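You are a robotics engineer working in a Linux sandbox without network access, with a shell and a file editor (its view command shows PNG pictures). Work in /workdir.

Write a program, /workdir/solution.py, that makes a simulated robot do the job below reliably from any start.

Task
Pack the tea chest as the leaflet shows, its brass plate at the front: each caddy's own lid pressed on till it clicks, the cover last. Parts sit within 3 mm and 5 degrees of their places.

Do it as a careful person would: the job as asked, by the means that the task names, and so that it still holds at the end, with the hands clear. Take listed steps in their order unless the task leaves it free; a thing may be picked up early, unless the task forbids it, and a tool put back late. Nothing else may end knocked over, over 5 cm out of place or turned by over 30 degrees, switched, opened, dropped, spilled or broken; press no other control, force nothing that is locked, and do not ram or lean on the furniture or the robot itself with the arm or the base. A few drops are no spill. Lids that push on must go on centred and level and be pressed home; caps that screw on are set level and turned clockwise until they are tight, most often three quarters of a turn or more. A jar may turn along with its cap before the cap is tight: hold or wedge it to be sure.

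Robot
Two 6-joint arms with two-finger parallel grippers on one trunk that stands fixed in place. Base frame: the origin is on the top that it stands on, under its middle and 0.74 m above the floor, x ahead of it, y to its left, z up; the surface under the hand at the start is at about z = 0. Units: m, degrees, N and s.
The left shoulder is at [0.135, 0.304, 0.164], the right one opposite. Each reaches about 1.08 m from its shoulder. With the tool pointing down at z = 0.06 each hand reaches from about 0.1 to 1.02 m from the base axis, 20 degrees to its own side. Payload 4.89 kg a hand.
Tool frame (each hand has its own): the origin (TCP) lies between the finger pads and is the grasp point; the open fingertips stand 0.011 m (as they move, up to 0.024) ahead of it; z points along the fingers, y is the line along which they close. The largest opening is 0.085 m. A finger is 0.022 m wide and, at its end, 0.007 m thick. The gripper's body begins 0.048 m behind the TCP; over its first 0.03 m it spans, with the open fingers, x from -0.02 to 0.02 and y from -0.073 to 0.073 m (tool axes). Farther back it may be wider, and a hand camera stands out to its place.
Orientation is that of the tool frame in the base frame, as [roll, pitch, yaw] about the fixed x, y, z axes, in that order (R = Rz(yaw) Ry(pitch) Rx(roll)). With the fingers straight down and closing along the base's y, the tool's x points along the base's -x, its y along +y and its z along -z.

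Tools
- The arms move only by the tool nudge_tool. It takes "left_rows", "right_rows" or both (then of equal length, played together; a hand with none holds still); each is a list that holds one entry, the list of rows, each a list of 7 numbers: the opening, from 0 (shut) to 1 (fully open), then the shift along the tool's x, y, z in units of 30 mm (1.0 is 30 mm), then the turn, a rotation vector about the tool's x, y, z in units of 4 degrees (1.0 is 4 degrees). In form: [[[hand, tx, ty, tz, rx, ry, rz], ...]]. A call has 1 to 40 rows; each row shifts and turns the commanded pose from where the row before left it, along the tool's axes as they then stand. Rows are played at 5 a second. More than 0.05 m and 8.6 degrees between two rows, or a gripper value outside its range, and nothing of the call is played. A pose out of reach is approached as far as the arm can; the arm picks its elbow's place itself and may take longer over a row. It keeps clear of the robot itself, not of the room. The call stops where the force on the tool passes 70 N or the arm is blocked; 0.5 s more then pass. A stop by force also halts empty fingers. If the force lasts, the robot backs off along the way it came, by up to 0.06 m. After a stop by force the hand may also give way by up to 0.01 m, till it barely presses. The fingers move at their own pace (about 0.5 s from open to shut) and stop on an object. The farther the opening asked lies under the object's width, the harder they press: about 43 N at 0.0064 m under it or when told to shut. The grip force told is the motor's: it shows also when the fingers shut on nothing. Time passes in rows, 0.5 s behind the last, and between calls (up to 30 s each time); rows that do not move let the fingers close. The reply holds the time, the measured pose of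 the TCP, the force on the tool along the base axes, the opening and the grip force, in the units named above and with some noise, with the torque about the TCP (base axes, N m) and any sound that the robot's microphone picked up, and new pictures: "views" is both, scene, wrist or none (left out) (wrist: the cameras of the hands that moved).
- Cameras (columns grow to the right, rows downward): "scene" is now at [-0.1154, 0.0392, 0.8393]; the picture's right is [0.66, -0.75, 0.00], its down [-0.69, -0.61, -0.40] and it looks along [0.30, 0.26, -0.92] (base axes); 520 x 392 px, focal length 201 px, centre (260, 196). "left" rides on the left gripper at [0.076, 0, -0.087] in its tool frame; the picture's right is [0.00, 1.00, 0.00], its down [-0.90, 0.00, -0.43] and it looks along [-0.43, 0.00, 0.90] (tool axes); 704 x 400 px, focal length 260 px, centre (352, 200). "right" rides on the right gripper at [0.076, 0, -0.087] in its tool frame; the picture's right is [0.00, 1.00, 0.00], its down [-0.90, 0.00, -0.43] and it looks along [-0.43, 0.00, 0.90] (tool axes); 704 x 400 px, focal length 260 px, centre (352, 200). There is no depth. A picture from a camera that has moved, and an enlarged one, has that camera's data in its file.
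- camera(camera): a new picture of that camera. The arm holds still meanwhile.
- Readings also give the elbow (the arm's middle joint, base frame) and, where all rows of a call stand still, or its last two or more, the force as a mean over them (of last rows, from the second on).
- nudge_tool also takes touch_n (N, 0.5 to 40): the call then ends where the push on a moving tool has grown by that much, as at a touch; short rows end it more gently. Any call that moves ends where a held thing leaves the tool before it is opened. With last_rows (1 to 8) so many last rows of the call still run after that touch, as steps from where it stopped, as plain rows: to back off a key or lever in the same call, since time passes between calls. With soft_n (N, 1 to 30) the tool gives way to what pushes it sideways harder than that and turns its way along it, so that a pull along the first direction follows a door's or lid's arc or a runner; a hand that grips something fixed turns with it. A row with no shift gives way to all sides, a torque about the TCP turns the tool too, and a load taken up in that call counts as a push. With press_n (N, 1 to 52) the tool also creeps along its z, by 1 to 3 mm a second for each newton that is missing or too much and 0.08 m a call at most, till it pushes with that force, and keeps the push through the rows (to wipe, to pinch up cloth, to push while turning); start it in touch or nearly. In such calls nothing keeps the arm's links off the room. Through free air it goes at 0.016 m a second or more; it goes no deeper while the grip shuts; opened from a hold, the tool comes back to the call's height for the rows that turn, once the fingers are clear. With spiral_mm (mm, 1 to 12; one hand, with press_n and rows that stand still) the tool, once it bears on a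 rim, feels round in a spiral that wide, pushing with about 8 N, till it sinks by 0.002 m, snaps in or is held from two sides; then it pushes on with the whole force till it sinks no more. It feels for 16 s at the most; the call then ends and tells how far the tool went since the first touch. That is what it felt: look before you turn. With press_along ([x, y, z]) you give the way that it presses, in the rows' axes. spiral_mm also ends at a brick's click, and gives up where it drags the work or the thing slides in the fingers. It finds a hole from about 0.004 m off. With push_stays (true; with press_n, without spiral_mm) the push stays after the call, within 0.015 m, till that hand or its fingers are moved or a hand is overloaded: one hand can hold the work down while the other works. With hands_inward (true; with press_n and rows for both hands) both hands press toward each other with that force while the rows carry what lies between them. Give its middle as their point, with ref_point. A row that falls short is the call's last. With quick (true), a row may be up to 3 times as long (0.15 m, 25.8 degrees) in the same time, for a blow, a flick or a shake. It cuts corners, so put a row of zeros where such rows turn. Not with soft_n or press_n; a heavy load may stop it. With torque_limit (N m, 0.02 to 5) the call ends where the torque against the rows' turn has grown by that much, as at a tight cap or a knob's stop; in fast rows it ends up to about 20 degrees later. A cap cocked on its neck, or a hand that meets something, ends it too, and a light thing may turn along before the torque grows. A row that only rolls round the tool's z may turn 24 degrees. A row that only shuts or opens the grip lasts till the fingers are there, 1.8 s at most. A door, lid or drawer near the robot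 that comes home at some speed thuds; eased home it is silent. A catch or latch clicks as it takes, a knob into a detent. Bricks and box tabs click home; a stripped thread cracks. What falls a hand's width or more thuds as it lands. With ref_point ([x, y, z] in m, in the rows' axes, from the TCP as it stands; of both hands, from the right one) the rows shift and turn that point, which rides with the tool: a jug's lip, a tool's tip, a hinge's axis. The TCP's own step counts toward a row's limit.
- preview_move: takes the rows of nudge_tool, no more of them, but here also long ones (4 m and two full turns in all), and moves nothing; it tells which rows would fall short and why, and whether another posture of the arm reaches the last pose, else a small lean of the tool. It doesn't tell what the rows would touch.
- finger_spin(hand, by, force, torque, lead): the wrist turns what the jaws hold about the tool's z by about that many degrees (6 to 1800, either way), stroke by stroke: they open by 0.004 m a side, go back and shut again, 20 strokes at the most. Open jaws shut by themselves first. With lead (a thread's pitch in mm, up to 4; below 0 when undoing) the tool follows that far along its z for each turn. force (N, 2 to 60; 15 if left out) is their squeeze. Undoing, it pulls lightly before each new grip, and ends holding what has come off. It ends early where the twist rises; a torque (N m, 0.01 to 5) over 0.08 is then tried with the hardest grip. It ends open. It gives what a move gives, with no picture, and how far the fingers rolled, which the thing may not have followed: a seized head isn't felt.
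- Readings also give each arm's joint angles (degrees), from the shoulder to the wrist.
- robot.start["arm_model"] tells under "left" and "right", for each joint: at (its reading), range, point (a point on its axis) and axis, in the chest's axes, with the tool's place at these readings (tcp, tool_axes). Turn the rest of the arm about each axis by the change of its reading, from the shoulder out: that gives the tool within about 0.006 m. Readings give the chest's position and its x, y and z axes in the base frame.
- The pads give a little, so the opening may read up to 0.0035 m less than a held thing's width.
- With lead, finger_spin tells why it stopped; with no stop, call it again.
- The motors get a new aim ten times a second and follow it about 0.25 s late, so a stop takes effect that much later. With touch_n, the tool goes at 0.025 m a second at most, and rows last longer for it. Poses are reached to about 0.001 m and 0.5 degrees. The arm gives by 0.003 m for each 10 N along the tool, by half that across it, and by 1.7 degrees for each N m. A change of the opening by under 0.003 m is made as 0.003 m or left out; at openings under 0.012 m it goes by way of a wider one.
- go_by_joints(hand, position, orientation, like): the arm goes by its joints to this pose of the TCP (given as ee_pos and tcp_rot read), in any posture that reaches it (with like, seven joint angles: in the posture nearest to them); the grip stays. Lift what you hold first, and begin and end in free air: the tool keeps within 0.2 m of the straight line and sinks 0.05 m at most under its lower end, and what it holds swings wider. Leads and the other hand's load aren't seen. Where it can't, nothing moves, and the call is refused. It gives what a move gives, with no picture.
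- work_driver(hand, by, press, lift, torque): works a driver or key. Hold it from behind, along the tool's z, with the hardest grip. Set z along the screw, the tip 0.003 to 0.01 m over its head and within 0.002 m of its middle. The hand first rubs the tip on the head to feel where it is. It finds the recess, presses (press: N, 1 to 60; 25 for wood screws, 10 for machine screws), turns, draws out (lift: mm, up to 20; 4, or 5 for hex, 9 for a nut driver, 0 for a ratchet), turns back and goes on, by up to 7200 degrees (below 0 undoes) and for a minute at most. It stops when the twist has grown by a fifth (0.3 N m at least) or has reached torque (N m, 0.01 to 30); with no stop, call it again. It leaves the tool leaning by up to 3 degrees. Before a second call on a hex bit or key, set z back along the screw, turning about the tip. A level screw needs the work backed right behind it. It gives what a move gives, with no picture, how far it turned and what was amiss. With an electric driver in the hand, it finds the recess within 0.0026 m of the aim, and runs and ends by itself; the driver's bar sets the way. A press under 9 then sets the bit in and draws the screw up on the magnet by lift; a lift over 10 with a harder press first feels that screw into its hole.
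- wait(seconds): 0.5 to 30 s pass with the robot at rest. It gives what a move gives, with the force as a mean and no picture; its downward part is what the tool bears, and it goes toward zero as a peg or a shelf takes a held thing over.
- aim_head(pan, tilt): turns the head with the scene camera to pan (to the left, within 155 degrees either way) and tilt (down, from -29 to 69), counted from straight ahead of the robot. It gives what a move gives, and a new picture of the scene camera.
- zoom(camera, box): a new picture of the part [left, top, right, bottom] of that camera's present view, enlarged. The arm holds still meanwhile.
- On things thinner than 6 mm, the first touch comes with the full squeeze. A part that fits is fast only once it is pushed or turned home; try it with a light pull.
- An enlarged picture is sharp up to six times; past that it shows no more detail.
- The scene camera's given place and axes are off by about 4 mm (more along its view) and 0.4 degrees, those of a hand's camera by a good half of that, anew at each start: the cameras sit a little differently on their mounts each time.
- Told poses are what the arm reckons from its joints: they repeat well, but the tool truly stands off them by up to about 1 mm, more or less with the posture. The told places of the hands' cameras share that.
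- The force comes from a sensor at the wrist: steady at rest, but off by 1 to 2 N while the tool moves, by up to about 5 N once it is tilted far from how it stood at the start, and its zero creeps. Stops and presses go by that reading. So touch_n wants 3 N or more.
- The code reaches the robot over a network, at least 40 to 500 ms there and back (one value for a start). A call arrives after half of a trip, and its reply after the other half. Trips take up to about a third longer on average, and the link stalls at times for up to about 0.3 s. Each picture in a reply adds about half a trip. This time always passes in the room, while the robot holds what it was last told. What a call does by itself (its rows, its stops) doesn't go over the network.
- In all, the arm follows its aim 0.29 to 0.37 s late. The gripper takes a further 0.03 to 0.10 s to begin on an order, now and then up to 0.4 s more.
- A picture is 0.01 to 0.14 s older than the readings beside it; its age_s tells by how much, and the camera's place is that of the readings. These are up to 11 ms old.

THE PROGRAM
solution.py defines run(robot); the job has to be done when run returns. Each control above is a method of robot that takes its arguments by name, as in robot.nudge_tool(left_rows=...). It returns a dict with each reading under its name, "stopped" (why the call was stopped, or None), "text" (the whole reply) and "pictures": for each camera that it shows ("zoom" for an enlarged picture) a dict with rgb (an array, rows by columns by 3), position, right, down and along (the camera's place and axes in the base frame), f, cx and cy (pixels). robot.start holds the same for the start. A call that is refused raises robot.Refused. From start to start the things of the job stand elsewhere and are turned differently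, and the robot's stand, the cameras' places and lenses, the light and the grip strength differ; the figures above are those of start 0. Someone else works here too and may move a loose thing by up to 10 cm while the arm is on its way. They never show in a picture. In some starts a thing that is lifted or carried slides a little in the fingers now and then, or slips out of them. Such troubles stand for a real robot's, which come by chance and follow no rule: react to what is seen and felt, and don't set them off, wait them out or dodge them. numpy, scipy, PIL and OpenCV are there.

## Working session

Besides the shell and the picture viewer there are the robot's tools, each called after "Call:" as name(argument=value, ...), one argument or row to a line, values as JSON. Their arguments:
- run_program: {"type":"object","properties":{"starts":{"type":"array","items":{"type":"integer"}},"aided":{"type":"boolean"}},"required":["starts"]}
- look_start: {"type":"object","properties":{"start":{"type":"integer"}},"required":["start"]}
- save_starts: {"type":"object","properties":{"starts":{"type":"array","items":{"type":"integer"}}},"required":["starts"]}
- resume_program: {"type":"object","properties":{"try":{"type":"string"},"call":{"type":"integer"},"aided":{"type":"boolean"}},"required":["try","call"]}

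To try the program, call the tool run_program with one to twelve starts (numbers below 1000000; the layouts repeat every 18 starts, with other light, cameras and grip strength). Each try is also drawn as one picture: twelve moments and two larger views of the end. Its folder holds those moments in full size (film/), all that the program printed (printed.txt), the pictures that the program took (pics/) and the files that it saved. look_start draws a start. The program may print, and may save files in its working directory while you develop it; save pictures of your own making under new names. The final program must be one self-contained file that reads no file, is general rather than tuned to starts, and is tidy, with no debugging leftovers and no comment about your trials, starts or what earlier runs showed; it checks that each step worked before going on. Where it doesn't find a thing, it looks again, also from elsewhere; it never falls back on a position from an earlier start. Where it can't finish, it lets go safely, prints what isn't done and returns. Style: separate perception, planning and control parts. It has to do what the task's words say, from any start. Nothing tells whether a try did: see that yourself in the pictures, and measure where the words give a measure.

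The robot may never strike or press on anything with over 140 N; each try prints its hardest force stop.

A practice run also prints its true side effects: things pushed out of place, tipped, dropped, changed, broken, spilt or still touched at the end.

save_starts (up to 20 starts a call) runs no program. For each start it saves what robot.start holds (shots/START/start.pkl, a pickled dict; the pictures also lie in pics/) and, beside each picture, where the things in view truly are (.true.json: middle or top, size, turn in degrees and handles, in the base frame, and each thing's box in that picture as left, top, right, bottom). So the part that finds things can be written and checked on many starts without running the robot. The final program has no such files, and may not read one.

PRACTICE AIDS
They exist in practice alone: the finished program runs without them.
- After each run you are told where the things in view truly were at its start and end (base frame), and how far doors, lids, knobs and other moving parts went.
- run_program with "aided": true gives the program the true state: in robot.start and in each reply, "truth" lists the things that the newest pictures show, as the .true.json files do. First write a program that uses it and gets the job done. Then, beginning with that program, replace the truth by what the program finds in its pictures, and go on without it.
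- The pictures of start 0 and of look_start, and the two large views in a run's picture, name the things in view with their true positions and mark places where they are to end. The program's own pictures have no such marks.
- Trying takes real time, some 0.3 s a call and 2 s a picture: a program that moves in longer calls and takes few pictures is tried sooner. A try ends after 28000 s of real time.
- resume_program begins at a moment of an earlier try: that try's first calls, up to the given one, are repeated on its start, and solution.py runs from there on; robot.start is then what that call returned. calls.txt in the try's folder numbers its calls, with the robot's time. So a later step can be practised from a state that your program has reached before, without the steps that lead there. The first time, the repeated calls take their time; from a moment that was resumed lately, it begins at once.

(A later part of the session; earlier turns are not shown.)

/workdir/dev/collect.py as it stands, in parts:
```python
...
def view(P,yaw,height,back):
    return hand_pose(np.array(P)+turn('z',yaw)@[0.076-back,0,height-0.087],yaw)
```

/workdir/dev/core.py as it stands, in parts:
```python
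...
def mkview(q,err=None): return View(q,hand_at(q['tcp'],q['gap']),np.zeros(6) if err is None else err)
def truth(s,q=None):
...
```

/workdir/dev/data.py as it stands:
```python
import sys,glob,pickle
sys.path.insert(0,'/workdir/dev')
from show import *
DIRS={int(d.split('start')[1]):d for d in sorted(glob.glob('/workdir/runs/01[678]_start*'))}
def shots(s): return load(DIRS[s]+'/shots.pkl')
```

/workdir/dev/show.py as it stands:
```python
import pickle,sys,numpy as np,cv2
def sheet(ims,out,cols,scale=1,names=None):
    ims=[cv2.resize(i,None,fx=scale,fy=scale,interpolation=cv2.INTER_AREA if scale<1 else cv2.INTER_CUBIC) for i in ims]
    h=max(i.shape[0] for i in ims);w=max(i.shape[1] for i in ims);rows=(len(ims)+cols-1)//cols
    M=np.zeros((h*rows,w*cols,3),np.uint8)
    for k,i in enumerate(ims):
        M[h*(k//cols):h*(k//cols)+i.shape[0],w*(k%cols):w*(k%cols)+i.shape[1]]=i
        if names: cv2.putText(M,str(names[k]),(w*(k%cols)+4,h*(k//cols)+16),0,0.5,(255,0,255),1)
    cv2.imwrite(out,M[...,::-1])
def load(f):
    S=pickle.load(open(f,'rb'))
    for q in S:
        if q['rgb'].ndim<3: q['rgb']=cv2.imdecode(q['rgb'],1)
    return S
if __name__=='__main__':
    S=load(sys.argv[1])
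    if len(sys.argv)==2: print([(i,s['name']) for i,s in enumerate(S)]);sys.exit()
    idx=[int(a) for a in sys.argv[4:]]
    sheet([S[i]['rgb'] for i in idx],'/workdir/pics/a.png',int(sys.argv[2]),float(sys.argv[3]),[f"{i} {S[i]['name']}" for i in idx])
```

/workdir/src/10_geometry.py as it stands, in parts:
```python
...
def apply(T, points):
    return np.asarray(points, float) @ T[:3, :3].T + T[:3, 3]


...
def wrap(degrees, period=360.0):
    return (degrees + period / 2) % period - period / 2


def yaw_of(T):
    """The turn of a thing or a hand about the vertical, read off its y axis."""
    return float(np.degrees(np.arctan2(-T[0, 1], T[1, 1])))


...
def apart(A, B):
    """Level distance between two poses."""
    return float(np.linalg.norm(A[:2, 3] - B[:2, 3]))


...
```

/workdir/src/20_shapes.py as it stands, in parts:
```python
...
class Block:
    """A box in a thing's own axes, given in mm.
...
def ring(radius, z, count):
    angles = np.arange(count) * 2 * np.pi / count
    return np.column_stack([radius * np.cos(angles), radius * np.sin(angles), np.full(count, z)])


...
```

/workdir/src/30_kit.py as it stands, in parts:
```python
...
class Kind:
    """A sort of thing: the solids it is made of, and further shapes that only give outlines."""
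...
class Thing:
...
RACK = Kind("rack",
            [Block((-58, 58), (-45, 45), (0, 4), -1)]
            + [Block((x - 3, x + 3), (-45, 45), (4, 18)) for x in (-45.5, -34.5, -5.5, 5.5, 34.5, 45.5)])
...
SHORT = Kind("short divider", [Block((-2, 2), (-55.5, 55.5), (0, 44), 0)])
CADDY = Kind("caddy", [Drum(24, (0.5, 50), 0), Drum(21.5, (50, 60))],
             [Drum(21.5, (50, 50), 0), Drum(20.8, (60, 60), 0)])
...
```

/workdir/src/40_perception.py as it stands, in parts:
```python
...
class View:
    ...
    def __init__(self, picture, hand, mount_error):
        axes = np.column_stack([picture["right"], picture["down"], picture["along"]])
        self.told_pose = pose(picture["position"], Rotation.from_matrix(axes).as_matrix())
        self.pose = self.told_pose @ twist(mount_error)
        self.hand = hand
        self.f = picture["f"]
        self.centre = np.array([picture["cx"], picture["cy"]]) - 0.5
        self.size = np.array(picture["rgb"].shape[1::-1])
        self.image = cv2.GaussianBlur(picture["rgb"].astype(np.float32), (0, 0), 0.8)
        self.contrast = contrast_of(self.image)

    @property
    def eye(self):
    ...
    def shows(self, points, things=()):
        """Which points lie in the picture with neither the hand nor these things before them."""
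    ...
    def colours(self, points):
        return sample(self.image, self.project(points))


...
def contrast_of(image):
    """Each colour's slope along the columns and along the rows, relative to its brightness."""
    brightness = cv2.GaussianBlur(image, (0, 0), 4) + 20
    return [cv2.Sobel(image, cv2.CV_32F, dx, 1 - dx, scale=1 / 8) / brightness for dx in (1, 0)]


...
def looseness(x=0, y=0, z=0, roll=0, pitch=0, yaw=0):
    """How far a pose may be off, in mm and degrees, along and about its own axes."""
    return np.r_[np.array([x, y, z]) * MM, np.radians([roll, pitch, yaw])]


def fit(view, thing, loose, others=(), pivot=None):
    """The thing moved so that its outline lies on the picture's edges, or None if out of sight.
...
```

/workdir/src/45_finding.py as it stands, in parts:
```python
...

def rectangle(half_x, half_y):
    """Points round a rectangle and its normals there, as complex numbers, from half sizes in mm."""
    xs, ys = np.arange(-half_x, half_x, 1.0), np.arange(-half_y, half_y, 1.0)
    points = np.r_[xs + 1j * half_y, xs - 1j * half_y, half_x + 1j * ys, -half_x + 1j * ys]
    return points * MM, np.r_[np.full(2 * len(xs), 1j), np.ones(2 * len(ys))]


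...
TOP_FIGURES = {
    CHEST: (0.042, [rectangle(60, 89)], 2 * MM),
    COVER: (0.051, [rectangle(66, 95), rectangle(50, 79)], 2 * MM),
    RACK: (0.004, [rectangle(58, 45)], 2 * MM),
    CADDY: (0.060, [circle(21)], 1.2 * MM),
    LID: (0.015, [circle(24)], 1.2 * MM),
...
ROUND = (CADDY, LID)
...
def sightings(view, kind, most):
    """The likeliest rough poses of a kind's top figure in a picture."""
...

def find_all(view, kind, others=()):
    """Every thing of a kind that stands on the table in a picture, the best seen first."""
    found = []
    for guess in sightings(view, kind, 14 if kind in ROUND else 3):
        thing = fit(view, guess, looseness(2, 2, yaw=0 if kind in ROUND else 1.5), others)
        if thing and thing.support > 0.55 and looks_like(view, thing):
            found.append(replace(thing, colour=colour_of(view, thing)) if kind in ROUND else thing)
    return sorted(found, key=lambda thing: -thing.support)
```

```bash
cd /workdir && cat > dev/t.py <<'EOF'
exec(open('/workdir/dev/core.py').read())
ims=[];N=[]
for s in (5,6,8):
    S=shots(s)
    for q in S:
        if q['name'] in('cover0',): ims.append(q['rgb']);N.append(f"{s} {q['name']}")
for s in (5,8,9):
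    q=shots(s)[0];ims.append(cv2.resize(q['rgb'][190:],None,fx=1.35,fy=1.9));N.append(f'{s}')
sheet(ims,'/workdir/pics/a.png',3,0.9,N)
EOF
python3 dev/t.py; python3 - <<'EOF'
import json,glob
for s in range(18):
    D={}
    for f in glob.glob(f'/workdir/shots/{s}/**/*.true.json',recursive=True):
        j=json.load(open(f))
        j=j if isinstance(j,list) else j.get('things',j)
        for t in j: D[t['name']]=t
    print(s,[(n,t.get('yaw')) for n,t in D.items() if 'cover' in n or 'divider' in n or 'chest' in n])
EOF
```

```text
0 [('long divider', -90.0), ('short divider', -90.0), ('chest cover', -96.0)]
1 [('long divider', -90.0), ('short divider', -90.0), ('chest cover', -95.0)]
2 [('long divider', -90.0), ('short divider', -90.0), ('chest cover', -83.0)]
3 [('long divider', -90.0), ('short divider', -90.0), ('chest cover', -82.0)]
4 [('long divider', -90.0), ('short divider', -90.0), ('chest cover', -92.0)]
5 [('long divider', -90.0), ('short divider', -90.0), ('chest cover', 93.0)]
6 [('long divider', -90.0), ('short divider', -90.0), ('chest cover', -90.0)]
7 [('long divider', -90.0), ('short divider', -90.0), ('chest cover', -90.0)]
8 [('long divider', -90.0), ('short divider', -90.0), ('chest cover', -93.0)]
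9 [('long divider', -90.0), ('short divider', -90.0), ('chest cover', -96.0)]
10 [('long divider', -90.0), ('short divider', -90.0), ('chest cover', -85.0)]
11 [('long divider', -90.0), ('short divider', -90.0), ('chest cover', -89.0)]
12 [('long divider', -90.0), ('short divider', -90.0), ('chest cover', -95.0)]
13 [('long divider', -90.0), ('short divider', -90.0), ('chest cover', -90.0)]
14 [('long divider', -90.0), ('short divider', -90.0), ('chest cover', -78.0)]
15 [('long divider', -90.0), ('short divider', -90.0), ('chest cover', -86.0)]
16 [('long divider', -90.0), ('short divider', -90.0), ('chest cover', -92.0)]
17 [('long divider', -90.0), ('short divider', -90.0), ('chest cover', -94.0)]
```

View /workdir/pics/a.png

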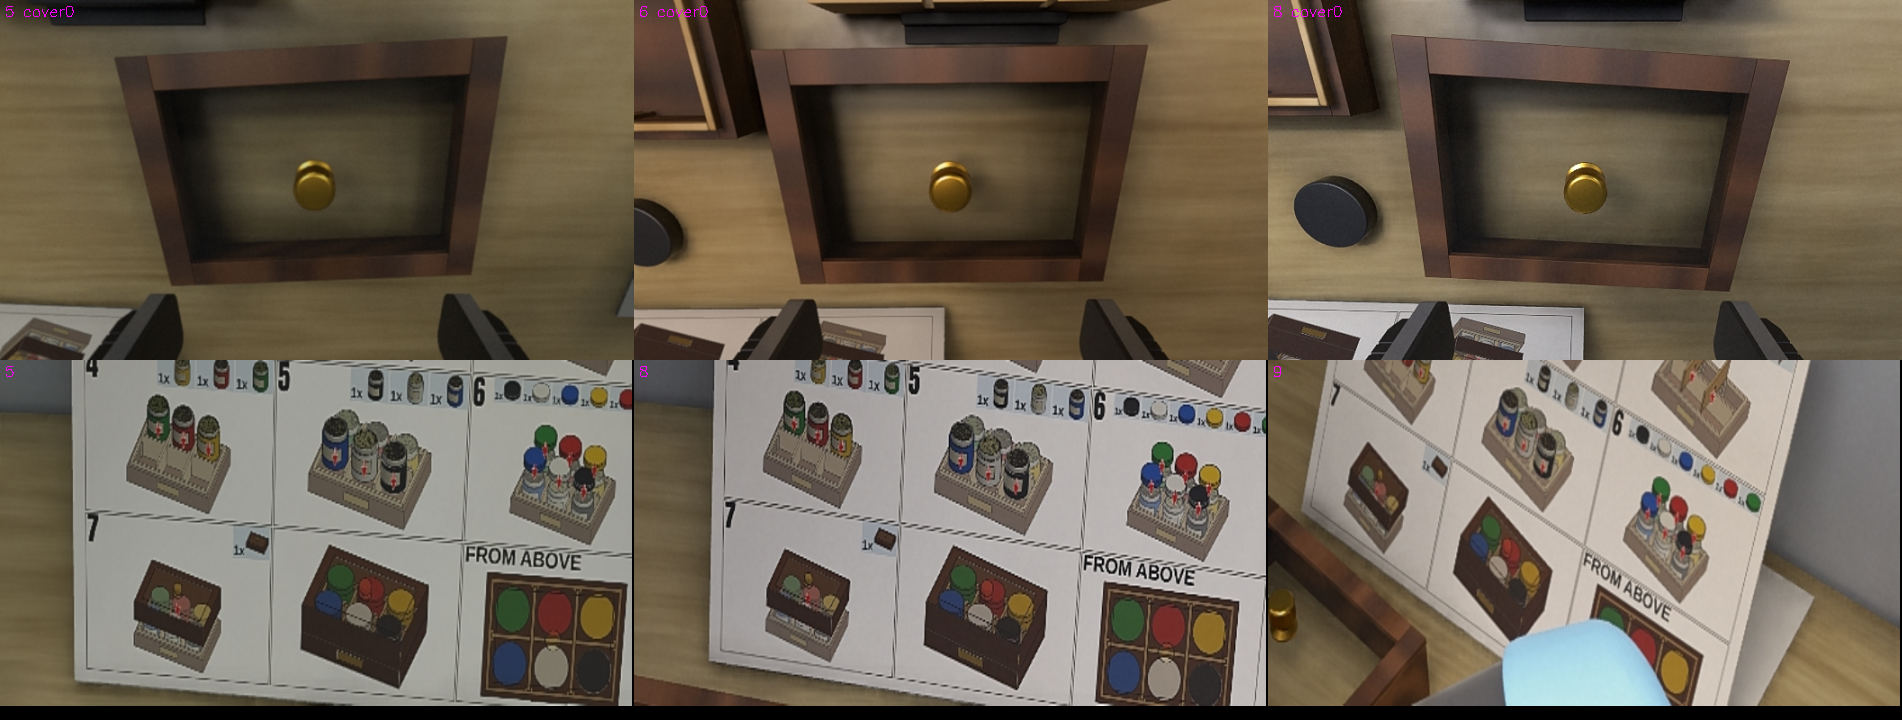

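```bash
cd /workdir && python3 - <<'EOF'
import re
p='src/30_kit.py';s=open(p).read()
s=s.replace('''CADDY = Kind("caddy"''','''RACK_SLOTS = (-0.04, 0.0, 0.04)
FULL_RACK = Kind("rack with dividers",
                 RACK.solids + [Block((x / MM - 2, x / MM + 2), (-55.5, 55.5), (4, 48), 0) for x in RACK_SLOTS])
CADDY = Kind("caddy"''')
open(p,'w').write(s)
p='src/45_finding.py';s=open(p).read()
s=s.replace('''def rectangle(half_x, half_y):
    """Points round a rectangle and its normals there, as complex numbers, from half sizes in mm."""''','''def rectangle(half_x, half_y, middle=0.0):
    """Points round a rectangle and its normals there, as complex numbers, from half sizes in mm."""''')
s=s.replace("return points * MM, np.r_[np.full","return middle + points * MM, np.r_[np.full")
s=s.replace("    RACK: (0.004, [rectangle(58, 45)], 2 * MM),\n","    FULL_RACK: (0.048, [rectangle(2, 55, x) for x in RACK_SLOTS], 1.5 * MM),\n")
open(p,'w').write(s)
EOF
cat > dev/t_feat.py <<'EOF'
exec(open('/workdir/dev/core.py').read())
CAL=pickle.load(open('/workdir/dev/cal.pkl','rb'))
looks_like=lambda v,t:True;colour_of=lambda v,t:''
R=[]
for s in sorted(DIRS):
    S=shots(s)
    for qi,q in enumerate(S):
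        if not 'survey' in q['name']: continue
        W=truth(s,q);v=mkview(q)
        for k in TOP_FIGURES:
            T=[t for t in W.values() if t.kind is (RACK if k is FULL_RACK else k)]
            for f in find_all(v,k):
                t=min(T,key=lambda t:apart(t.pose,f.pose));d=apart(t.pose,f.pose)
                R.append((s,qi,k.name,f.pose,f.support,t.colour if d<0.008 else None,d))
pickle.dump(R,open('/workdir/dev/found.pkl','wb'))
for r in R:
    if 'rack' in r[2]: print(r[0],r[1],round(r[4],2),round(r[6]*1000),end=' | ')
EOF
time python3 dev/t_feat.py
```

```text
0 3 0.7 4 | 0 4 0.74 3 | 1 3 0.77 1 | 1 4 0.74 1 | 2 3 0.68 4 | 2 4 0.77 3 | 2 4 0.72 37 | 3 5 0.75 2 | 3 6 0.69 2 | 3 6 0.58 40 | 5 5 0.66 1 | 5 6 0.67 1 | 6 5 0.79 2 | 6 6 0.81 1 | 6 6 0.72 39 | 7 3 0.66 3 | 7 4 0.66 41 | 7 4 0.65 3 | 8 5 0.73 2 | 8 6 0.77 1 | 9 3 0.72 2 | 9 4 0.75 2 | 10 5 0.74 2 | 10 6 0.69 3 | 11 5 0.77 2 | 11 5 0.55 38 | 11 6 0.77 2 | 17 5 0.7 3 | 17 6 0.62 6 | 
real	1m21.058s
user	1m57.193s
sys	0m1.576s
```

```bash
cd /workdir && cat > dev/t.py <<'EOF'
exec(open('/workdir/dev/core.py').read())
R=pickle.load(open('/workdir/dev/found.pkl','rb'))
import collections
K={k.name:k for k in TOP_FIGURES}
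M=np.array([[1,-1,0],[-.5,-.5,1],[1/3,1/3,1/3]])
def tints(v,t,P):
    P=apply(t.pose,P);sh=v.shows(P,[t])
    return np.log((v.colours(P)[sh]+10)/(np.median(v.image[::4,::4],axis=(0,1))+10))@M.T
def grain(v,t,z):
    c=v.colours(np.array([apply(t.pose,ring(r*MM,z,90)) for r in (9,11,13,15,17)])).mean(-1)
    return np.abs(c-np.roll(c,4,1)).mean()/(c.mean()+10)
F=collections.defaultdict(list);last=None
for s,qi,k,T,sup,col,d in R:
    if last!=s: S=shots(s)
    last=s;v=mkview(S[qi]);t=Thing(K[k],T)
    if t.kind is FULL_RACK:
        P=np.array([(x,y,0.004) for x in (-.053,-.024,-.016,.016,.024,.053) for y in np.linspace(-.035,.035,8)]);c=tints(v,t,P)
        F[k,col].append([sup,((c[:,1]>0.2)&(c[:,2]<-0.2)).mean(),*np.median(c,0),len(c)])
    if t.kind is LID:
        inner=np.median(tints(v,t,ring(.01,.015,24)),0);rim=np.median(tints(v,t,ring(.021,.015,24)),0);out=np.median(tints(v,t,ring(.034,0,36)),0)
        F[k,col].append([sup,grain(v,t,.015),norm(inner-rim),norm(inner-out),*inner])
    if t.kind is CADDY:
        sh=np.median(tints(v,t,np.vstack([ring(.0229,.05,48),ring(.024,.047,48),ring(.0215,.055,48)])),0);tea=np.mean(tints(v,t,np.vstack([ring(r,.058,24) for r in (.005,.01,.015)])),0)
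        F[k,col].append([sup,grain(v,t,.058),*sh,*tea])
for k in sorted(F,key=str):
    A=np.array(F[k]);print(k,len(A))
    if k[1] is None and k[0]!='lid': print(A)
    elif k[1] is None: print(A[A[:,1]<0.065])
    else: print('  ',np.nanmin(A,0),'\n  ',np.nanmedian(A,0),'\n  ',np.nanmax(A,0))
EOF
time python3 dev/t.py 2>&1 | grep -v -i warn
```

```text
  return _methods._mean(a, axis=axis, dtype=dtype,
  ret = um.true_divide(
  else: print('  ',np.nanmin(A,0),'\n  ',np.nanmedian(A,0),'\n  ',np.nanmax(A,0))
('caddy', 'black') 18
   [ 0.67  0.11 -0.06  0.03 -0.61   nan   nan   nan] 
   [ 0.76  0.14 -0.04  0.14 -0.27   nan   nan   nan] 
   [ 0.86  0.19  0.    0.25 -0.11   nan   nan   nan]
('caddy', 'blue') 18
   [ 0.69  0.11 -0.22  0.41 -0.44   nan   nan   nan] 
   [ 0.79  0.14 -0.14  0.56 -0.18   nan   nan   nan] 
   [ 0.86  0.18 -0.09  0.72 -0.01   nan   nan   nan]
('caddy', 'green') 24
   [ 0.62  0.1  -0.34 -0.09 -0.61   nan   nan   nan] 
   [ 0.71  0.12 -0.22 -0.04 -0.32   nan   nan   nan] 
   [ 0.83  0.15 -0.16  0.09 -0.17   nan   nan   nan]
('caddy', 'red') 12
   [ 0.64  0.08  0.08 -0.11 -0.37   nan   nan   nan] 
   [ 0.72  0.1   0.14  0.1  -0.07   nan   nan   nan] 
   [0.79 0.12 0.33 0.18 0.12  nan  nan  nan]
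('caddy', 'white') 26
   [ 0.56  0.12 -0.11  0.16 -0.07   nan   nan   nan] 
   [ 0.74  0.15 -0.07  0.22  0.08   nan   nan   nan] 
   [ 0.86  0.18 -0.05  0.25  0.32   nan   nan   nan]
('caddy', 'yellow') 26
   [ 0.57  0.09 -0.03 -0.59 -0.42   nan   nan   nan] 
   [ 0.71  0.12  0.04 -0.47 -0.12   nan   nan   nan] 
   [ 0.87  0.16  0.07 -0.11  0.06   nan   nan   nan]
('caddy', None) 82
[[ 0.59  0.02 -0.35  0.28  0.32   nan   nan   nan]
 [ 0.56  0.01 -0.06  0.14  0.     nan   nan   nan]
 [ 0.56  0.01 -0.07 -0.09 -0.02   nan   nan   nan]
 [ 0.55  0.01 -0.05  0.12 -0.07   nan   nan   nan]
 [ 0.55  0.03  0.02 -0.01 -0.46   nan   nan   nan]
 [ 0.57  0.02 -0.03 -0.07 -0.09   nan   nan   nan]
 [ 0.55  0.02  0.12 -0.1  -0.16   nan   nan   nan]
 [ 0.57  0.03 -0.02 -0.   -0.27   nan   nan   nan]
 [ 0.59  0.02 -0.25  0.27  0.2    nan   nan   nan]
 [ 0.59  0.01  0.    0.11 -0.12   nan   nan   nan]
 [ 0.58  0.01 -0.02 -0.06 -0.05   nan   nan   nan]
 [ 0.59  0.02 -0.08 -0.1   0.08   nan   nan   nan]
 [ 0.58  0.08 -0.37  0.23  0.2    nan   nan   nan]
 [ 0.58  0.01 -0.05 -0.05 -0.13   nan   nan   nan]
 [ 0.58  0.01 -0.02  0.09 -0.13   nan   nan   nan]
 [ 0.56  0.01  0.08 -0.08 -0.27   nan   nan   nan]
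 [ 0.57  0.01  0.05 -0.21 -0.19   nan   nan   nan]
 [ 0.56  0.01  0.08 -0.07 -0.09   nan   nan   nan]
 [ 0.55  0.02  0.02 -0.04 -0.4    nan   nan   nan]
 [ 0.58  0.01 -0.    0.12 -0.1    nan   nan   nan]
 [ 0.57  0.01 -0.03 -0.09 -0.09   nan   nan   nan]
 [ 0.57  0.02 -0.25  0.27  0.21   nan   nan   nan]
 [ 0.59  0.01 -0.08 -0.08 -0.03   nan   nan   nan]
 [ 0.57  0.08 -0.36  0.27  0.15   nan   nan   nan]
 [ 0.58  0.01  0.09 -0.06 -0.25   nan   nan   nan]
 [ 0.58  0.02 -0.03 -0.02 -0.15   nan   nan   nan]
 [ 0.57  0.02  0.02 -0.   -0.38   nan   nan   nan]
 [ 0.57  0.01  0.08 -0.06 -0.33   nan   nan   nan]
 [ 0.56  0.01 -0.04 -0.07 -0.26   nan   nan   nan]
 [ 0.59  0.02  0.06 -0.   -0.12   nan   nan   nan]
 [ 0.59  0.02 -0.02  0.   -0.4    nan   nan   nan]
 [ 0.56  0.02  0.01  0.02 -0.32   nan   nan   nan]
 [ 0.63  0.01  0.33 -0.3  -0.34   nan   nan   nan]
 [ 0.64  0.01  0.15 -0.14 -0.39   nan   nan   nan]
 [ 0.55  0.02  0.    0.   -0.28   nan   nan   nan]
 [ 0.57  0.03 -0.    0.04 -0.29   nan   nan   nan]
 [ 0.58  0.01 -0.02  0.14 -0.29   nan   nan   nan]
 [ 0.55  0.01 -0.05 -0.05 -0.39   nan   nan   nan]
 [ 0.58  0.01 -0.02  0.12 -0.29   nan   nan   nan]
 [ 0.56  0.01 -0.04 -0.01 -0.44   nan   nan   nan]
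 [ 0.55  0.02 -0.    0.01 -0.28   nan   nan   nan]
 [ 0.55  0.02  0.05 -0.01 -0.18   nan   nan   nan]
 [ 0.57  0.02  0.35 -0.34 -0.15   nan   nan   nan]
 [ 0.57  0.01  0.08 -0.08 -0.32   nan   nan   nan]
 [ 0.56  0.01 -0.03 -0.04 -0.35   nan   nan   nan]
 [ 0.59  0.01  0.36 -0.29 -0.24   nan   nan   nan]
 [ 0.56  0.01  0.12 -0.09 -0.33   nan   nan   nan]
 [ 0.56  0.01  0.02 -0.09 -0.21   nan   nan   nan]
 [ 0.59  0.01 -0.03  0.11 -0.16   nan   nan   nan]
 [ 0.57  0.01 -0.08 -0.14 -0.01   nan   nan   nan]
 [ 0.55  0.02  0.01 -0.   -0.24   nan   nan   nan]
 [ 0.59  0.01 -0.01  0.09 -0.23   nan   nan   nan]
 [ 0.55  0.01  0.09 -0.09 -0.41   nan   nan   nan]
 [ 0.56  0.01 -0.04 -0.06 -0.1    nan   nan   nan]
 [ 0.55  0.02  0.03 -0.05 -0.4    nan   nan   nan]
 [ 0.57  0.01  0.08 -0.05 -0.31   nan   nan   nan]
 [ 0.56  0.01 -0.06 -0.03 -0.4    nan   nan   nan]
 [ 0.55  0.01 -0.02  0.12 -0.26   nan   nan   nan]
 [ 0.58  0.02 -0.26  0.69 -0.56   nan   nan   nan]
 [ 0.56  0.03 -0.22  0.62 -0.59   nan   nan   nan]
 [ 0.56  0.01  0.12 -0.1  -0.44   nan   nan   nan]
 [ 0.6   0.01  0.1  -0.08 -0.48   nan   nan   nan]
 [ 0.56  0.02  0.    0.01 -0.26   nan   nan   nan]
 [ 0.56  0.01  0.03 -0.14 -0.29   nan   nan   nan]
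 [ 0.57  0.09 -0.33  0.29  0.07   nan   nan   nan]
 [ 0.56  0.01 -0.08 -0.08 -0.2    nan   nan   nan]
 [ 0.56  0.01  0.01 -0.01 -0.34   nan   nan   nan]
 [ 0.56  0.01  0.02 -0.04 -0.58   nan   nan   nan]
 [ 0.56  0.01 -0.05 -0.07 -0.14   nan   nan   nan]
 [ 0.55  0.02 -0.02 -0.03 -0.32   nan   nan   nan]
 [ 0.61  0.01  0.29 -0.29 -0.2    nan   nan   nan]
 [ 0.55  0.02  0.07 -0.06 -0.26   nan   nan   nan]
 [ 0.56  0.03 -0.29  0.73 -0.7    nan   nan   nan]
 [ 0.55  0.03 -0.18  0.52 -0.78   nan   nan   nan]
 [ 0.68  0.01  0.11 -0.12 -0.34   nan   nan   nan]
 [ 0.58  0.01  0.03 -0.12 -0.2    nan   nan   nan]
 [ 0.56  0.01  0.1  -0.07 -0.41   nan   nan   nan]
 [ 0.57  0.01  0.06 -0.05 -0.43   nan   nan   nan]
 [ 0.58  0.01  0.07 -0.01 -0.15   nan   nan   nan]
 [ 0.57  0.01 -0.01  0.11 -0.19   nan   nan   nan]
 [ 0.59  0.01  0.38 -0.38 -0.14   nan   nan   nan]
 [ 0.55  0.01  0.13 -0.09 -0.42   nan   nan   nan]]
('lid', 'black') 28
   [ 0.79  0.01  0.03  0.78 -0.14  0.37 -1.16] 
   [ 0.95  0.02  0.05  0.93 -0.12  0.4  -0.86] 
   [ 0.97  0.04  0.12  1.04 -0.1   0.42 -0.66]
('lid', 'blue') 27
   [ 0.87  0.    0.07  1.34 -0.77  1.18 -0.42] 
   [ 0.95  0.01  0.12  1.46 -0.66  1.23 -0.25] 
   [ 0.99  0.01  0.18  1.58 -0.58  1.29 -0.09]
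('lid', 'green') 28
   [ 0.79  0.01  0.05  0.75 -0.93 -0.02 -0.58] 
   [ 0.95  0.01  0.1   0.95 -0.86  0.06 -0.33] 
   [ 0.98  0.02  0.15  1.01 -0.68  0.1  -0.13]
('lid', 'red') 34
   [ 0.68  0.    0.02  0.92  0.87 -0.33 -0.56] 
   [ 0.95  0.01  0.08  1.04  0.98 -0.29 -0.37] 
   [ 0.98  0.02  0.17  1.1   1.01 -0.2  -0.2 ]
('lid', 'white') 20
   [ 0.77  0.    0.    0.62 -0.12  0.3   0.3 ] 
   [ 0.84  0.    0.01  0.67 -0.11  0.32  0.51] 
   [ 0.95  0.01  0.02  0.76 -0.08  0.35  0.74]
('lid', 'yellow') 30
   [ 0.81  0.    0.11  0.8  -0.03 -1.19 -0.21] 
   [ 0.93  0.01  0.15  1.02  0.05 -1.07  0.  ] 
   [ 0.98  0.01  0.24  1.11  0.08 -0.85  0.22]
('lid', None) 171
[[ 0.63  0.02  0.32  0.44 -0.31  0.29  0.05]
 [ 0.55  0.04  0.09  0.62 -0.4   0.29 -0.2 ]
 [ 0.59  0.02  0.13  0.51 -0.38  0.29 -0.32]
 [ 0.57  0.05  0.08  0.19 -0.16  0.33 -0.1 ]
 [ 0.55  0.03  0.24  0.52 -0.35  0.26 -0.33]
 [ 0.64  0.02  0.2   0.45 -0.3   0.32 -0.08]
 [ 0.6   0.04  0.01  0.55 -0.37  0.32 -0.24]
 [ 0.68  0.02  0.23  0.49 -0.37  0.19 -0.53]
 [ 0.56  0.03  0.56  0.95 -0.11  0.36 -0.74]
 [ 0.55  0.04  0.74  0.9   0.07 -0.98  0.14]
 [ 0.61  0.01  0.53  1.12  0.06 -1.19 -0.16]
 [ 0.65  0.02  0.2   0.47 -0.29  0.3  -0.1 ]
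 [ 0.59  0.04  0.05  0.58 -0.36  0.3  -0.31]
 [ 0.64  0.02  0.24  0.37 -0.36  0.25 -0.44]
 [ 0.89  0.01  0.17  0.02 -0.1   0.29 -0.4 ]
 [ 0.89  0.02  0.17  0.03 -0.11  0.31 -0.48]
 [ 0.62  0.01  0.21  0.03 -0.08  0.23 -0.33]
 [ 0.94  0.01  0.19  0.04 -0.09  0.3  -0.39]
 [ 0.83  0.02  0.2   0.03 -0.1   0.31 -0.46]
 [ 0.61  0.03  0.01  0.58 -0.37  0.28 -0.19]
 [ 0.64  0.02  0.31  0.29 -0.33  0.21 -0.31]
 [ 0.86  0.02  0.25  0.02 -0.09  0.29 -0.51]
 [ 0.68  0.03  0.27  0.07 -0.1   0.32 -0.57]
 [ 0.9   0.03  0.27  0.04 -0.1   0.32 -0.34]
 [ 0.8   0.03  0.26  0.02 -0.11  0.34 -0.41]
 [ 0.61  0.03  0.02  0.59 -0.35  0.33 -0.39]
 [ 0.73  0.06  0.13  0.56 -0.13  0.37 -0.73]
 [ 0.91  0.02  0.18  0.03 -0.1   0.3  -0.42]
 [ 0.88  0.01  0.17  0.04 -0.09  0.27 -0.35]
 [ 0.67  0.06  0.37  0.36  0.04 -0.34 -0.38]
 [ 0.56  0.02  0.49  0.97 -0.88  0.08 -0.41]
 [ 0.87  0.03  0.24  0.03 -0.08  0.29 -0.63]
 [ 0.79  0.03  0.2   0.07 -0.1   0.32 -0.72]
 [ 0.61  0.02  0.32  0.01 -0.1   0.34 -0.56]
 [ 0.91  0.01  0.2   0.01 -0.09  0.26 -0.35]
 [ 0.81  0.02  0.17  0.04 -0.1   0.28 -0.41]]
('rack with dividers', '') 24
   [ 0.62  0.8  -0.14  0.36 -1.04 24.  ] 
   [ 0.73  1.   -0.13  0.39 -0.66 40.  ] 
   [ 0.81  1.   -0.1   0.41 -0.49 48.  ]
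('rack with dividers', None) 5
[[ 0.72  0.8  -0.1   0.38 -0.78 40.  ]
 [ 0.58  0.8  -0.12  0.39 -0.49 40.  ]
 [ 0.72  0.8  -0.13  0.39 -0.44 40.  ]
 [ 0.66  0.8  -0.12  0.38 -0.73 40.  ]
 [ 0.55  0.5  -0.05  0.18 -0.22 16.  ]]
real	0m8.472s
user	0m8.427s
sys	0m0.106s
```

```bash
cd /workdir && cat > dev/t_lab0.py <<'EOF'
exec(open('/workdir/dev/core.py').read())
CAL=pickle.load(open('/workdir/dev/cal.pkl','rb'))
ims=[];N=[];OUT=[]
for s in sorted(DIRS):
    for qi,q in enumerate(shots(s)):
        if 'tea caddy' not in q['name']: continue
        W=truth(s,q);v=mkview(q,CAL[s,q['side']]);t=fit(v,W[q['name']],looseness(3,3))
        OUT.append((s,qi,t.pose,t.colour))
        if s not in (0,6,10,17): continue
        a=np.radians(np.arange(90,270.1,0.8));z=np.arange(50,0,-0.4)*MM
        P=np.stack(np.broadcast_arrays(.024*np.cos(a)[None],.024*np.sin(a)[None],z[:,None]),-1)
        Pw=apply(t.pose,P);im=v.colours(Pw)*v.shows(Pw.reshape(-1,3),[t.at(t.pose)]).reshape(*P.shape[:2],1)
        ims.append(im.clip(0,255).astype('u1'));N.append(f"{s} {t.colour} {wrap(yaw_of(t.pose)):.0f}")
pickle.dump(OUT,open('/workdir/dev/caddies.pkl','wb'))
sheet(ims,'/workdir/pics/a.png',6,1.4,N)
EOF
python3 dev/t_lab0.py
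```

```text
(no output)
```

View /workdir/pics/a.png

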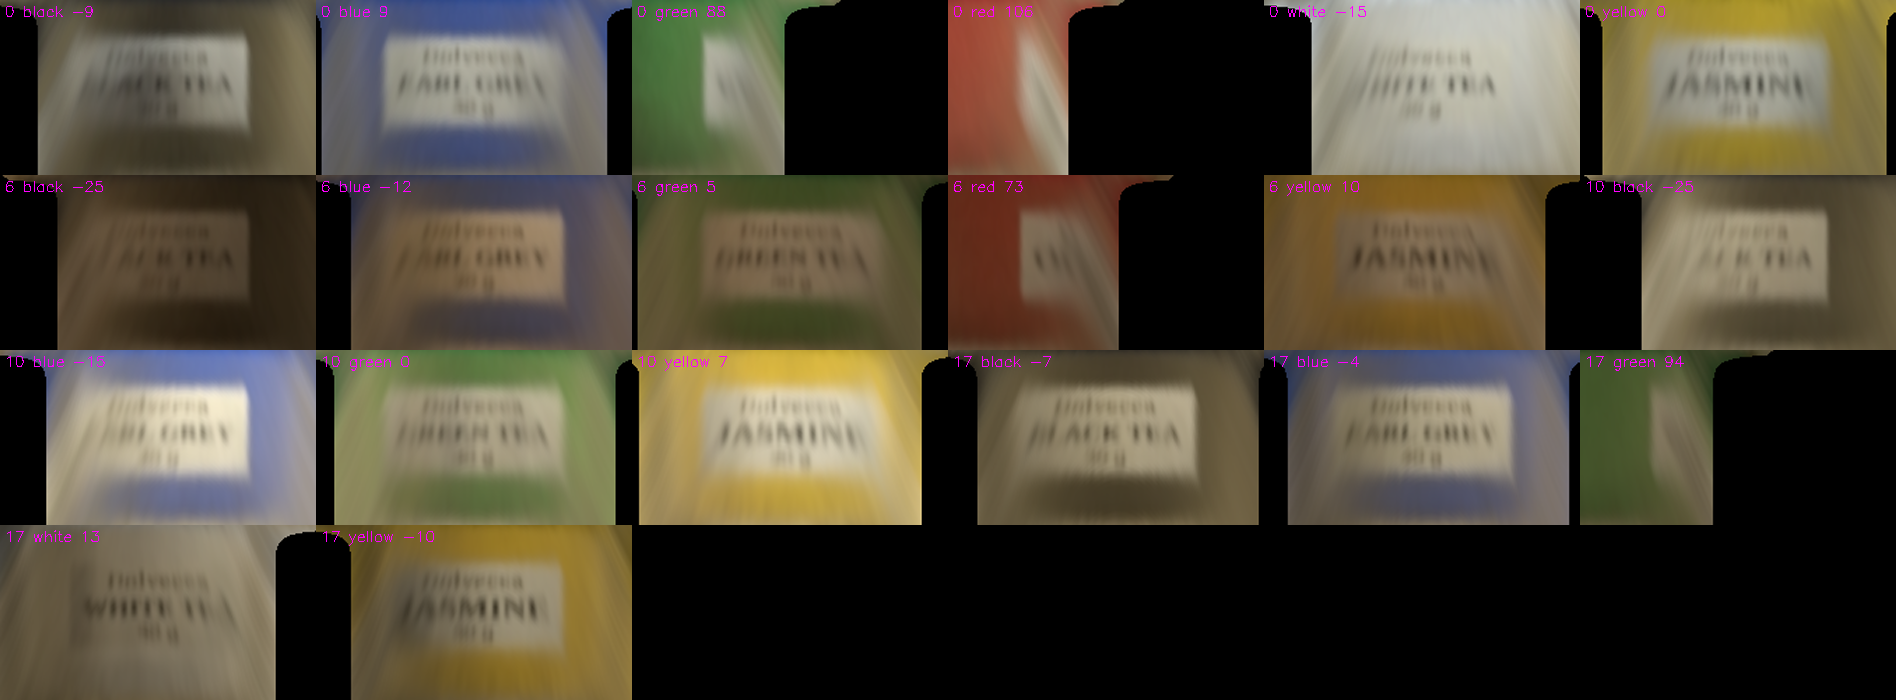

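```bash
cd /workdir && python3 - <<'EOF'
p='src/45_finding.py';s=open(p).read()
i=s.index('def find_all')
s=s[:i]+'''def find_all(view, kind, others=()):
    """Every thing of a kind that stands on the table in a picture, the best seen first."""
    loose = looseness(2, 2, yaw=0 if kind in ROUND else 1.5)
    fitted = [fit(view, guess, loose, others) for guess in sightings(view, kind, 14 if kind in ROUND else 3)]
    return sorted((thing for thing in fitted if thing and looks_like(view, thing)),
                  key=lambda thing: -thing.support)


# ---------------------------------------------------------------- perception: looks

# A tint is redness, blueness and lightness, measured against the table's.
TINT_AXES = np.array([[1, -1, 0], [-0.5, -0.5, 1], [0.2, 0.2, 0.2]])
PAINTS = {"red": (0.95, -0.28, -0.22), "green": (-0.86, 0.06, -0.2), "blue": (-0.66, 1.23, -0.15),
          "yellow": (0.05, -1.07, 0.0), "white": (-0.11, 0.32, 0.3), "black": (-0.12, 0.4, -0.52)}
SHEEN = np.array([-0.03, 0.1, -0.07])       # what any glossy paint fades to
PAINTED_SPOTS = {LID: ring(0.012, 0.015, 24),
                 CADDY: np.vstack([ring(0.0229, 0.05, 96), ring(0.024, 0.047, 48)])}


def tints(view, thing, points, others=()):
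    """The tints at those of a thing's points that are in sight."""
    points = apply(thing.pose, points)
    seen = view.colours(points)[view.shows(points, [thing, *others])]
    return np.log((seen + 10) / (view.table_colour + 10)) @ TINT_AXES.T


def tint(view, thing, points):
    seen = tints(view, thing, points)
    return np.median(seen, axis=0) if len(seen) else np.full(3, np.nan)


def grain(view, thing, z):
    """How speckled a round thing's top is: tea leaves are, paint is not."""
    rings = [apply(thing.pose, ring(radius * MM, z, 90)) for radius in (9, 11, 13, 15, 17)]
    grey = view.colours(np.array(rings)).mean(axis=-1)
    return np.abs(grey - np.roll(grey, 4, axis=1)).mean() / (grey.mean() + 10)


def looks_like(view, thing):
    """Whether a fitted outline also has the looks of its kind."""
    if thing.support < 0.6:
        return False
    if thing.kind is CADDY:
        return grain(view, thing, 0.058) > 0.06
    if thing.kind is LID:
        stands_out = norm(tint(view, thing, PAINTED_SPOTS[LID]) - tint(view, thing, ring(0.034, 0, 36)))
        return thing.support > 0.7 and grain(view, thing, 0.015) < 0.05 and stands_out > 0.25
    if thing.kind is FULL_RACK:
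        plate = [(x, y, 0.004) for x in (-0.053, -0.024, -0.016, 0.016, 0.024, 0.053)
                 for y in np.linspace(-0.035, 0.035, 8)]
        _, blueness, lightness = tints(view, thing, plate).T
        return ((blueness > 0.2) & (lightness < -0.1)).sum() > 0.75 * len(blueness)
    return thing.support > 0.68 or thing.kind is CHEST


def colour_misfits(view, thing):
    """How badly each paint, more or less faded by its sheen, explains a caddy's or a lid's tint."""
    seen = tint(view, thing, PAINTED_SPOTS[thing.kind]) - SHEEN
    paints = np.array(list(PAINTS.values())) - SHEEN
    strengths = np.clip(paints @ seen / (paints ** 2).sum(axis=1), 0.2, 1.1)
    return norm(seen - strengths[:, None] * paints, axis=1)


# The centred lines of print on a label: their height, half their width in degrees, and how much
# each counts. The blank strips lie between and beside them.
PRINT_LINES = ((0.034, 29, 1.0), (0.026, 42, 0.4), (0.0195, 12, 1.0))
BLANK_STRIPS = (0.0375, 0.0305, 0.0222, 0.016)


def label_yaw(view, caddy, others):
    """The caddy's turn as its label tells it, or None if no print is in sight."""
    toward_eye = np.degrees(np.arctan2(*(view.eye - caddy.place)[1::-1]))
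    angles = np.arange(-60, 61)

    def strip(z):
        spots = np.radians(toward_eye + angles)
        return caddy.place + np.column_stack([0.024 * np.cos(spots), 0.024 * np.sin(spots), z + 0 * spots])

    def lightness(z):
        return np.log(np.mean([view.colours(strip(z + dz * MM)) for dz in (-0.5, 0, 0.5)], axis=(0, 2)) + 5)

    blanks = [lightness(z) for z in BLANK_STRIPS]
    middles, score = np.arange(-100, 101), 0
    for (z, half_width, weight), above, below in zip(PRINT_LINES, blanks, blanks[1:]):
        ink = maximum_filter1d((above + below) / 2 - lightness(z), 5) / np.cos(np.radians(angles))
        evidence = (np.clip(ink / 0.08, 0, 1) - 0.5) * view.shows(strip(z), others)
        within = np.clip(half_width + 2 - np.abs(angles - middles[:, None]), -3, 3) / 6 + 0.5
        score = score + weight * within @ (evidence * np.cos(np.radians(angles)))
    return toward_eye + 180 + middles[score.argmax()] if score.max() > 3 else None
'''
open(p,'w').write(s)
p='src/40_perception.py';s=open(p).read()
s=s.replace("        self.contrast = contrast_of(self.image)\n","        self.contrast = contrast_of(self.image)\n        self.table_colour = np.median(self.image[::4, ::4], axis=(0, 1))\n")
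open(p,'w').write(s)
EOF
cat > dev/t.py <<'EOF'
exec(open('/workdir/dev/core.py').read())
CAL=pickle.load(open('/workdir/dev/cal.pkl','rb'))
R=pickle.load(open('/workdir/dev/found.pkl','rb'));C=pickle.load(open('/workdir/dev/caddies.pkl','rb'))
import collections
K={k.name:k for k in TOP_FIGURES};NM=list(PAINTS)
F=collections.defaultdict(list);last=None
for s,qi,k,T,sup,col,d in R:
    if last!=s: S=shots(s)
    last=s;v=mkview(S[qi]);t=Thing(K[k],T,support=sup)
    ok=looks_like(v,t);F['ok',k,col is not None,ok].append(sup)
    if ok and col and t.kind in ROUND:
        m=colour_misfits(v,t);i=NM.index(col);F['margin',k,col].append(np.delete(m,i).min()-m[i]);F['misfit',k].append(m[i])
E=[]
for s,qi,T,col in C:
    if last!=s: S=shots(s)
    last=s;v=mkview(S[qi],CAL[s,S[qi]['side']]);t=Thing(CADDY,T)
    m=colour_misfits(v,t);i=NM.index(col);F['close',col].append(np.delete(m,i).min()-m[i])
    y=label_yaw(v,t,[]);te=np.degrees(np.arctan2(*(v.eye-t.place)[1::-1]))
    E.append((round(wrap(yaw_of(T)+180-te)),None if y is None else round(wrap(y-yaw_of(T))),col[:3]+str(s)))
for k in sorted(F,key=str): print(k,len(F[k]),np.percentile(F[k],[0,10,50,100]))
print(sorted(E,key=lambda e:abs(e[0])))
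EOF
time python3 dev/t.py
```

```text
('close', 'black') 12 [0.32 0.33 0.38 0.46]
('close', 'blue') 11 [0.64 0.65 0.72 0.85]
('close', 'green') 12 [0.33 0.33 0.43 0.58]
('close', 'red') 6 [0.68 0.69 0.75 0.78]
('close', 'white') 9 [-0.19 -0.16  0.23  0.36]
('close', 'yellow') 12 [0.62 0.69 0.75 0.81]
('margin', 'caddy', 'black') 18 [-0.07 -0.02  0.12  0.18]
('margin', 'caddy', 'blue') 18 [0.11 0.17 0.31 0.5 ]
('margin', 'caddy', 'green') 24 [0.1  0.13 0.18 0.31]
('margin', 'caddy', 'red') 12 [-0.13 -0.08  0.09  0.43]
('margin', 'caddy', 'white') 25 [0.01 0.08 0.19 0.31]
('margin', 'caddy', 'yellow') 24 [0.15 0.17 0.43 0.67]
('margin', 'lid', 'black') 28 [0.24 0.29 0.42 0.48]
('margin', 'lid', 'blue') 27 [0.91 0.92 1.   1.11]
('margin', 'lid', 'green') 28 [0.49 0.6  0.7  0.78]
('margin', 'lid', 'red') 33 [0.85 0.88 0.94 1.01]
('margin', 'lid', 'white') 20 [0.22 0.27 0.38 0.42]
('margin', 'lid', 'yellow') 30 [0.79 0.94 1.02 1.12]
('misfit', 'caddy') 121 [0.   0.03 0.1  0.3 ]
('misfit', 'lid') 166 [0.   0.02 0.05 0.15]
('ok', 'caddy', False, False) 82 [0.55 0.55 0.57 0.68]
('ok', 'caddy', True, False) 3 [0.56 0.56 0.57 0.6 ]
('ok', 'caddy', True, np.True_) 121 [0.61 0.66 0.74 0.87]
('ok', 'chest', True, True) 37 [0.62 0.67 0.77 0.86]
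('ok', 'cover', False, False) 6 [0.55 0.55 0.58 0.66]
('ok', 'cover', True, True) 21 [0.72 0.75 0.88 0.94]
('ok', 'lid', False, False) 171 [0.55 0.59 0.68 0.97]
('ok', 'lid', True, False) 1 [0.68 0.68 0.68 0.68]
('ok', 'lid', True, np.True_) 166 [0.77 0.84 0.94 0.99]
('ok', 'rack with dividers', False, False) 2 [0.55 0.56 0.57 0.58]
('ok', 'rack with dividers', False, np.True_) 3 [0.66 0.67 0.72 0.72]
('ok', 'rack with dividers', True, np.True_) 24 [0.62 0.66 0.73 0.81]
[(0, 0, 'yel5'), (0, 0, 'bla7'), (0, 0, 'bla9'), (0, 0, 'gre9'), (0, 0, 'yel9'), (0, -1, 'gre10'), (-1, 0, 'gre3'), (2, 0, 'red1'), (2, 1, 'yel3'), (-2, -1, 'whi5'), (-3, 0, 'gre8'), (3, -1, 'yel11'), (-3, -1, 'blu17'), (-4, 1, 'yel0'), (-4, 0, 'yel2'), (4, 0, 'blu5'), (4, 0, 'red9'), (6, -1, 'blu0'), (6, 1, 'yel1'), (6, 1, 'gre6'), (-6, 1, 'yel8'), (6, 0, 'yel10'), (7, 0, 'gre5'), (-7, 1, 'gre7'), (7, 0, 'yel7'), (-7, 0, 'bla17'), (8, 0, 'gre1'), (9, 1, 'gre2'), (9, 1, 'blu7'), (-9, -1, 'bla8'), (10, 0, 'whi9'), (-10, -1, 'yel17'), (-11, 0, 'blu6'), (11, 1, 'yel6'), (-11, 0, 'whi11'), (-12, 0, 'bla0'), (12, -1, 'bla1'), (12, -1, 'bla2'), (13, 0, 'whi17'), (-14, 1, 'bla3'), (14, 0, 'blu9'), (16, 0, 'blu2'), (-16, 0, 'blu10'), (-18, -1, 'whi0'), (19, 1, 'red7'), (21, 1, 'bla5'), (21, -1, 'blu11'), (-24, 1, 'bla6'), (-25, 1, 'bla10'), (26, 1, 'whi8'), (26, -2, 'bla11'), (27, -1, 'red2'), (-29, 0, 'whi1'), (-34, 1, 'blu3'), (34, 1, 'whi7'), (-36, 1, 'blu8'), (51, 1, 'whi2'), (74, None, 'red6'), (85, None, 'gre0'), (-89, None, 'gre11'), (95, None, 'gre17'), (103, None, 'red0')]
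real	0m8.203s
user	0m8.281s
sys	0m0.080s
```

```bash
cd /workdir && cat > dev/t.py <<'EOF'
exec(open('/workdir/dev/core.py').read())
CAL=pickle.load(open('/workdir/dev/cal.pkl','rb'))
R=pickle.load(open('/workdir/dev/found.pkl','rb'));C=pickle.load(open('/workdir/dev/caddies.pkl','rb'))
import collections
F=collections.defaultdict(list);last=None
TEA=np.vstack([ring(r,.06,n) for r,n in ((.004,12),(.008,24),(.012,36),(.016,48))])
for s,qi,T,col,kind in [(r[0],r[1],r[3],r[5],'far') for r in R if r[2]=='caddy' and r[5]]+[(*c,'near') for c in C]:
    if last!=s: S=shots(s)
    last=s;v=mkview(S[qi],CAL[s,S[qi]['side']] if kind=='near' else None);t=Thing(CADDY,T)
    te=tints(v,t,TEA)
    if len(te)<20: continue
    F[col,kind].append([*te.mean(0),*tint(v,t,PAINTED_SPOTS[CADDY])])
for k in sorted(F):
    A=np.array(F[k]);print(k,A.min(0),np.median(A,0),A.max(0))
EOF
time python3 dev/t.py
```

```text
('black', 'far') [-0.08  0.17 -0.43 -0.07  0.03 -0.46] [-0.06  0.22 -0.2  -0.04  0.16 -0.19] [-0.04  0.26 -0.08  0.    0.28 -0.04]
('black', 'near') [-0.08  0.17 -0.73 -0.12  0.24 -0.65] [-0.05  0.2  -0.45 -0.09  0.32 -0.53] [-0.03  0.24 -0.34 -0.06  0.36 -0.45]
('blue', 'far') [-0.09  0.16 -0.39 -0.32  0.44 -0.3 ] [-0.07  0.2  -0.25 -0.21  0.74 -0.12] [-0.05  0.24 -0.15 -0.09  0.88  0.03]
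('blue', 'near') [-0.08  0.16 -0.54 -0.53  1.06 -0.3 ] [-0.07  0.19 -0.45 -0.51  1.12 -0.24] [-0.06  0.22 -0.3  -0.45  1.14 -0.1 ]
('green', 'far') [-0.18 -0.05 -0.37 -0.47 -0.09 -0.39] [-0.16  0.01 -0.18 -0.31 -0.03 -0.2 ] [-0.13  0.09 -0.05 -0.18  0.1  -0.1 ]
('green', 'near') [-0.19  0.02 -0.61 -0.74  0.07 -0.45] [-0.17  0.04 -0.44 -0.71  0.09 -0.39] [-0.14  0.08 -0.21 -0.62  0.12 -0.24]
('red', 'far') [-0.09  0.15 -0.21  0.08 -0.12 -0.24] [-0.08  0.18 -0.14  0.15  0.11 -0.04] [-0.06  0.22 -0.02  0.47  0.19  0.14]
('red', 'near') [-0.08  0.1  -0.48  0.75 -0.24 -0.32] [-0.08  0.13 -0.38  0.81 -0.2  -0.3 ] [-0.07  0.17 -0.35  0.83 -0.16 -0.27]
('white', 'far') [-0.13  0.06 -0.1  -0.1   0.15 -0.  ] [-0.09  0.1   0.03 -0.08  0.25  0.12] [-0.07  0.15  0.13 -0.07  0.29  0.25]
('white', 'near') [-0.13  0.1  -0.47 -0.13  0.31 -0.1 ] [-0.09  0.12 -0.09 -0.1   0.33  0.2 ] [-0.08  0.16  0.04 -0.09  0.34  0.28]
('yellow', 'far') [-0.13 -0.05 -0.3  -0.03 -0.74 -0.26] [-0.11 -0.01 -0.11  0.05 -0.47 -0.05] [-0.09  0.06 -0.    0.07 -0.11  0.05]
('yellow', 'near') [-0.2   0.03 -0.3  -0.02 -0.84 -0.13] [-0.15  0.05 -0.17  0.03 -0.8  -0.05] [-0.09  0.1   0.03  0.07 -0.69  0.1 ]
real	0m5.955s
user	0m5.910s
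sys	0m0.131s
```

```bash
cd /workdir && python3 - <<'EOF'
p='src/45_finding.py';s=open(p).read()
s=s.replace('"white": (-0.11, 0.32, 0.3)','"white": (-0.11, 0.32, 0.0)')
s=s.replace('''def colour_misfits(view, thing):
    """How badly each paint, more or less faded by its sheen, explains a caddy's or a lid's tint."""
    seen = tint(view, thing, PAINTED_SPOTS[thing.kind]) - SHEEN
    paints = np.array(list(PAINTS.values())) - SHEEN
    strengths = np.clip(paints @ seen / (paints ** 2).sum(axis=1), 0.2, 1.1)
    return norm(seen - strengths[:, None] * paints, axis=1)
''','''def colour_misfits(view, thing):
    """How badly each paint explains a caddy's or a lid's tint. From afar a thin rim looks faded."""
    seen = np.minimum(tint(view, thing, PAINTED_SPOTS[thing.kind]), (np.inf, np.inf, 0)) - SHEEN
    paints = np.array(list(PAINTS.values())) - SHEEN
    faintest = 0.2 if norm(view.eye - thing.place) / view.f > 0.6 * MM else 0.8
    strengths = np.clip(paints @ seen / (paints ** 2).sum(axis=1), faintest, 1.1)
    return norm(seen - strengths[:, None] * paints, axis=1)
''')
open(p,'w').write(s)
EOF
python3 dev/show.py runs/014_start4/shots.pkl 3 0.9 0 2 4 8 10 14 17 18 19
```

```text
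(no output)
```

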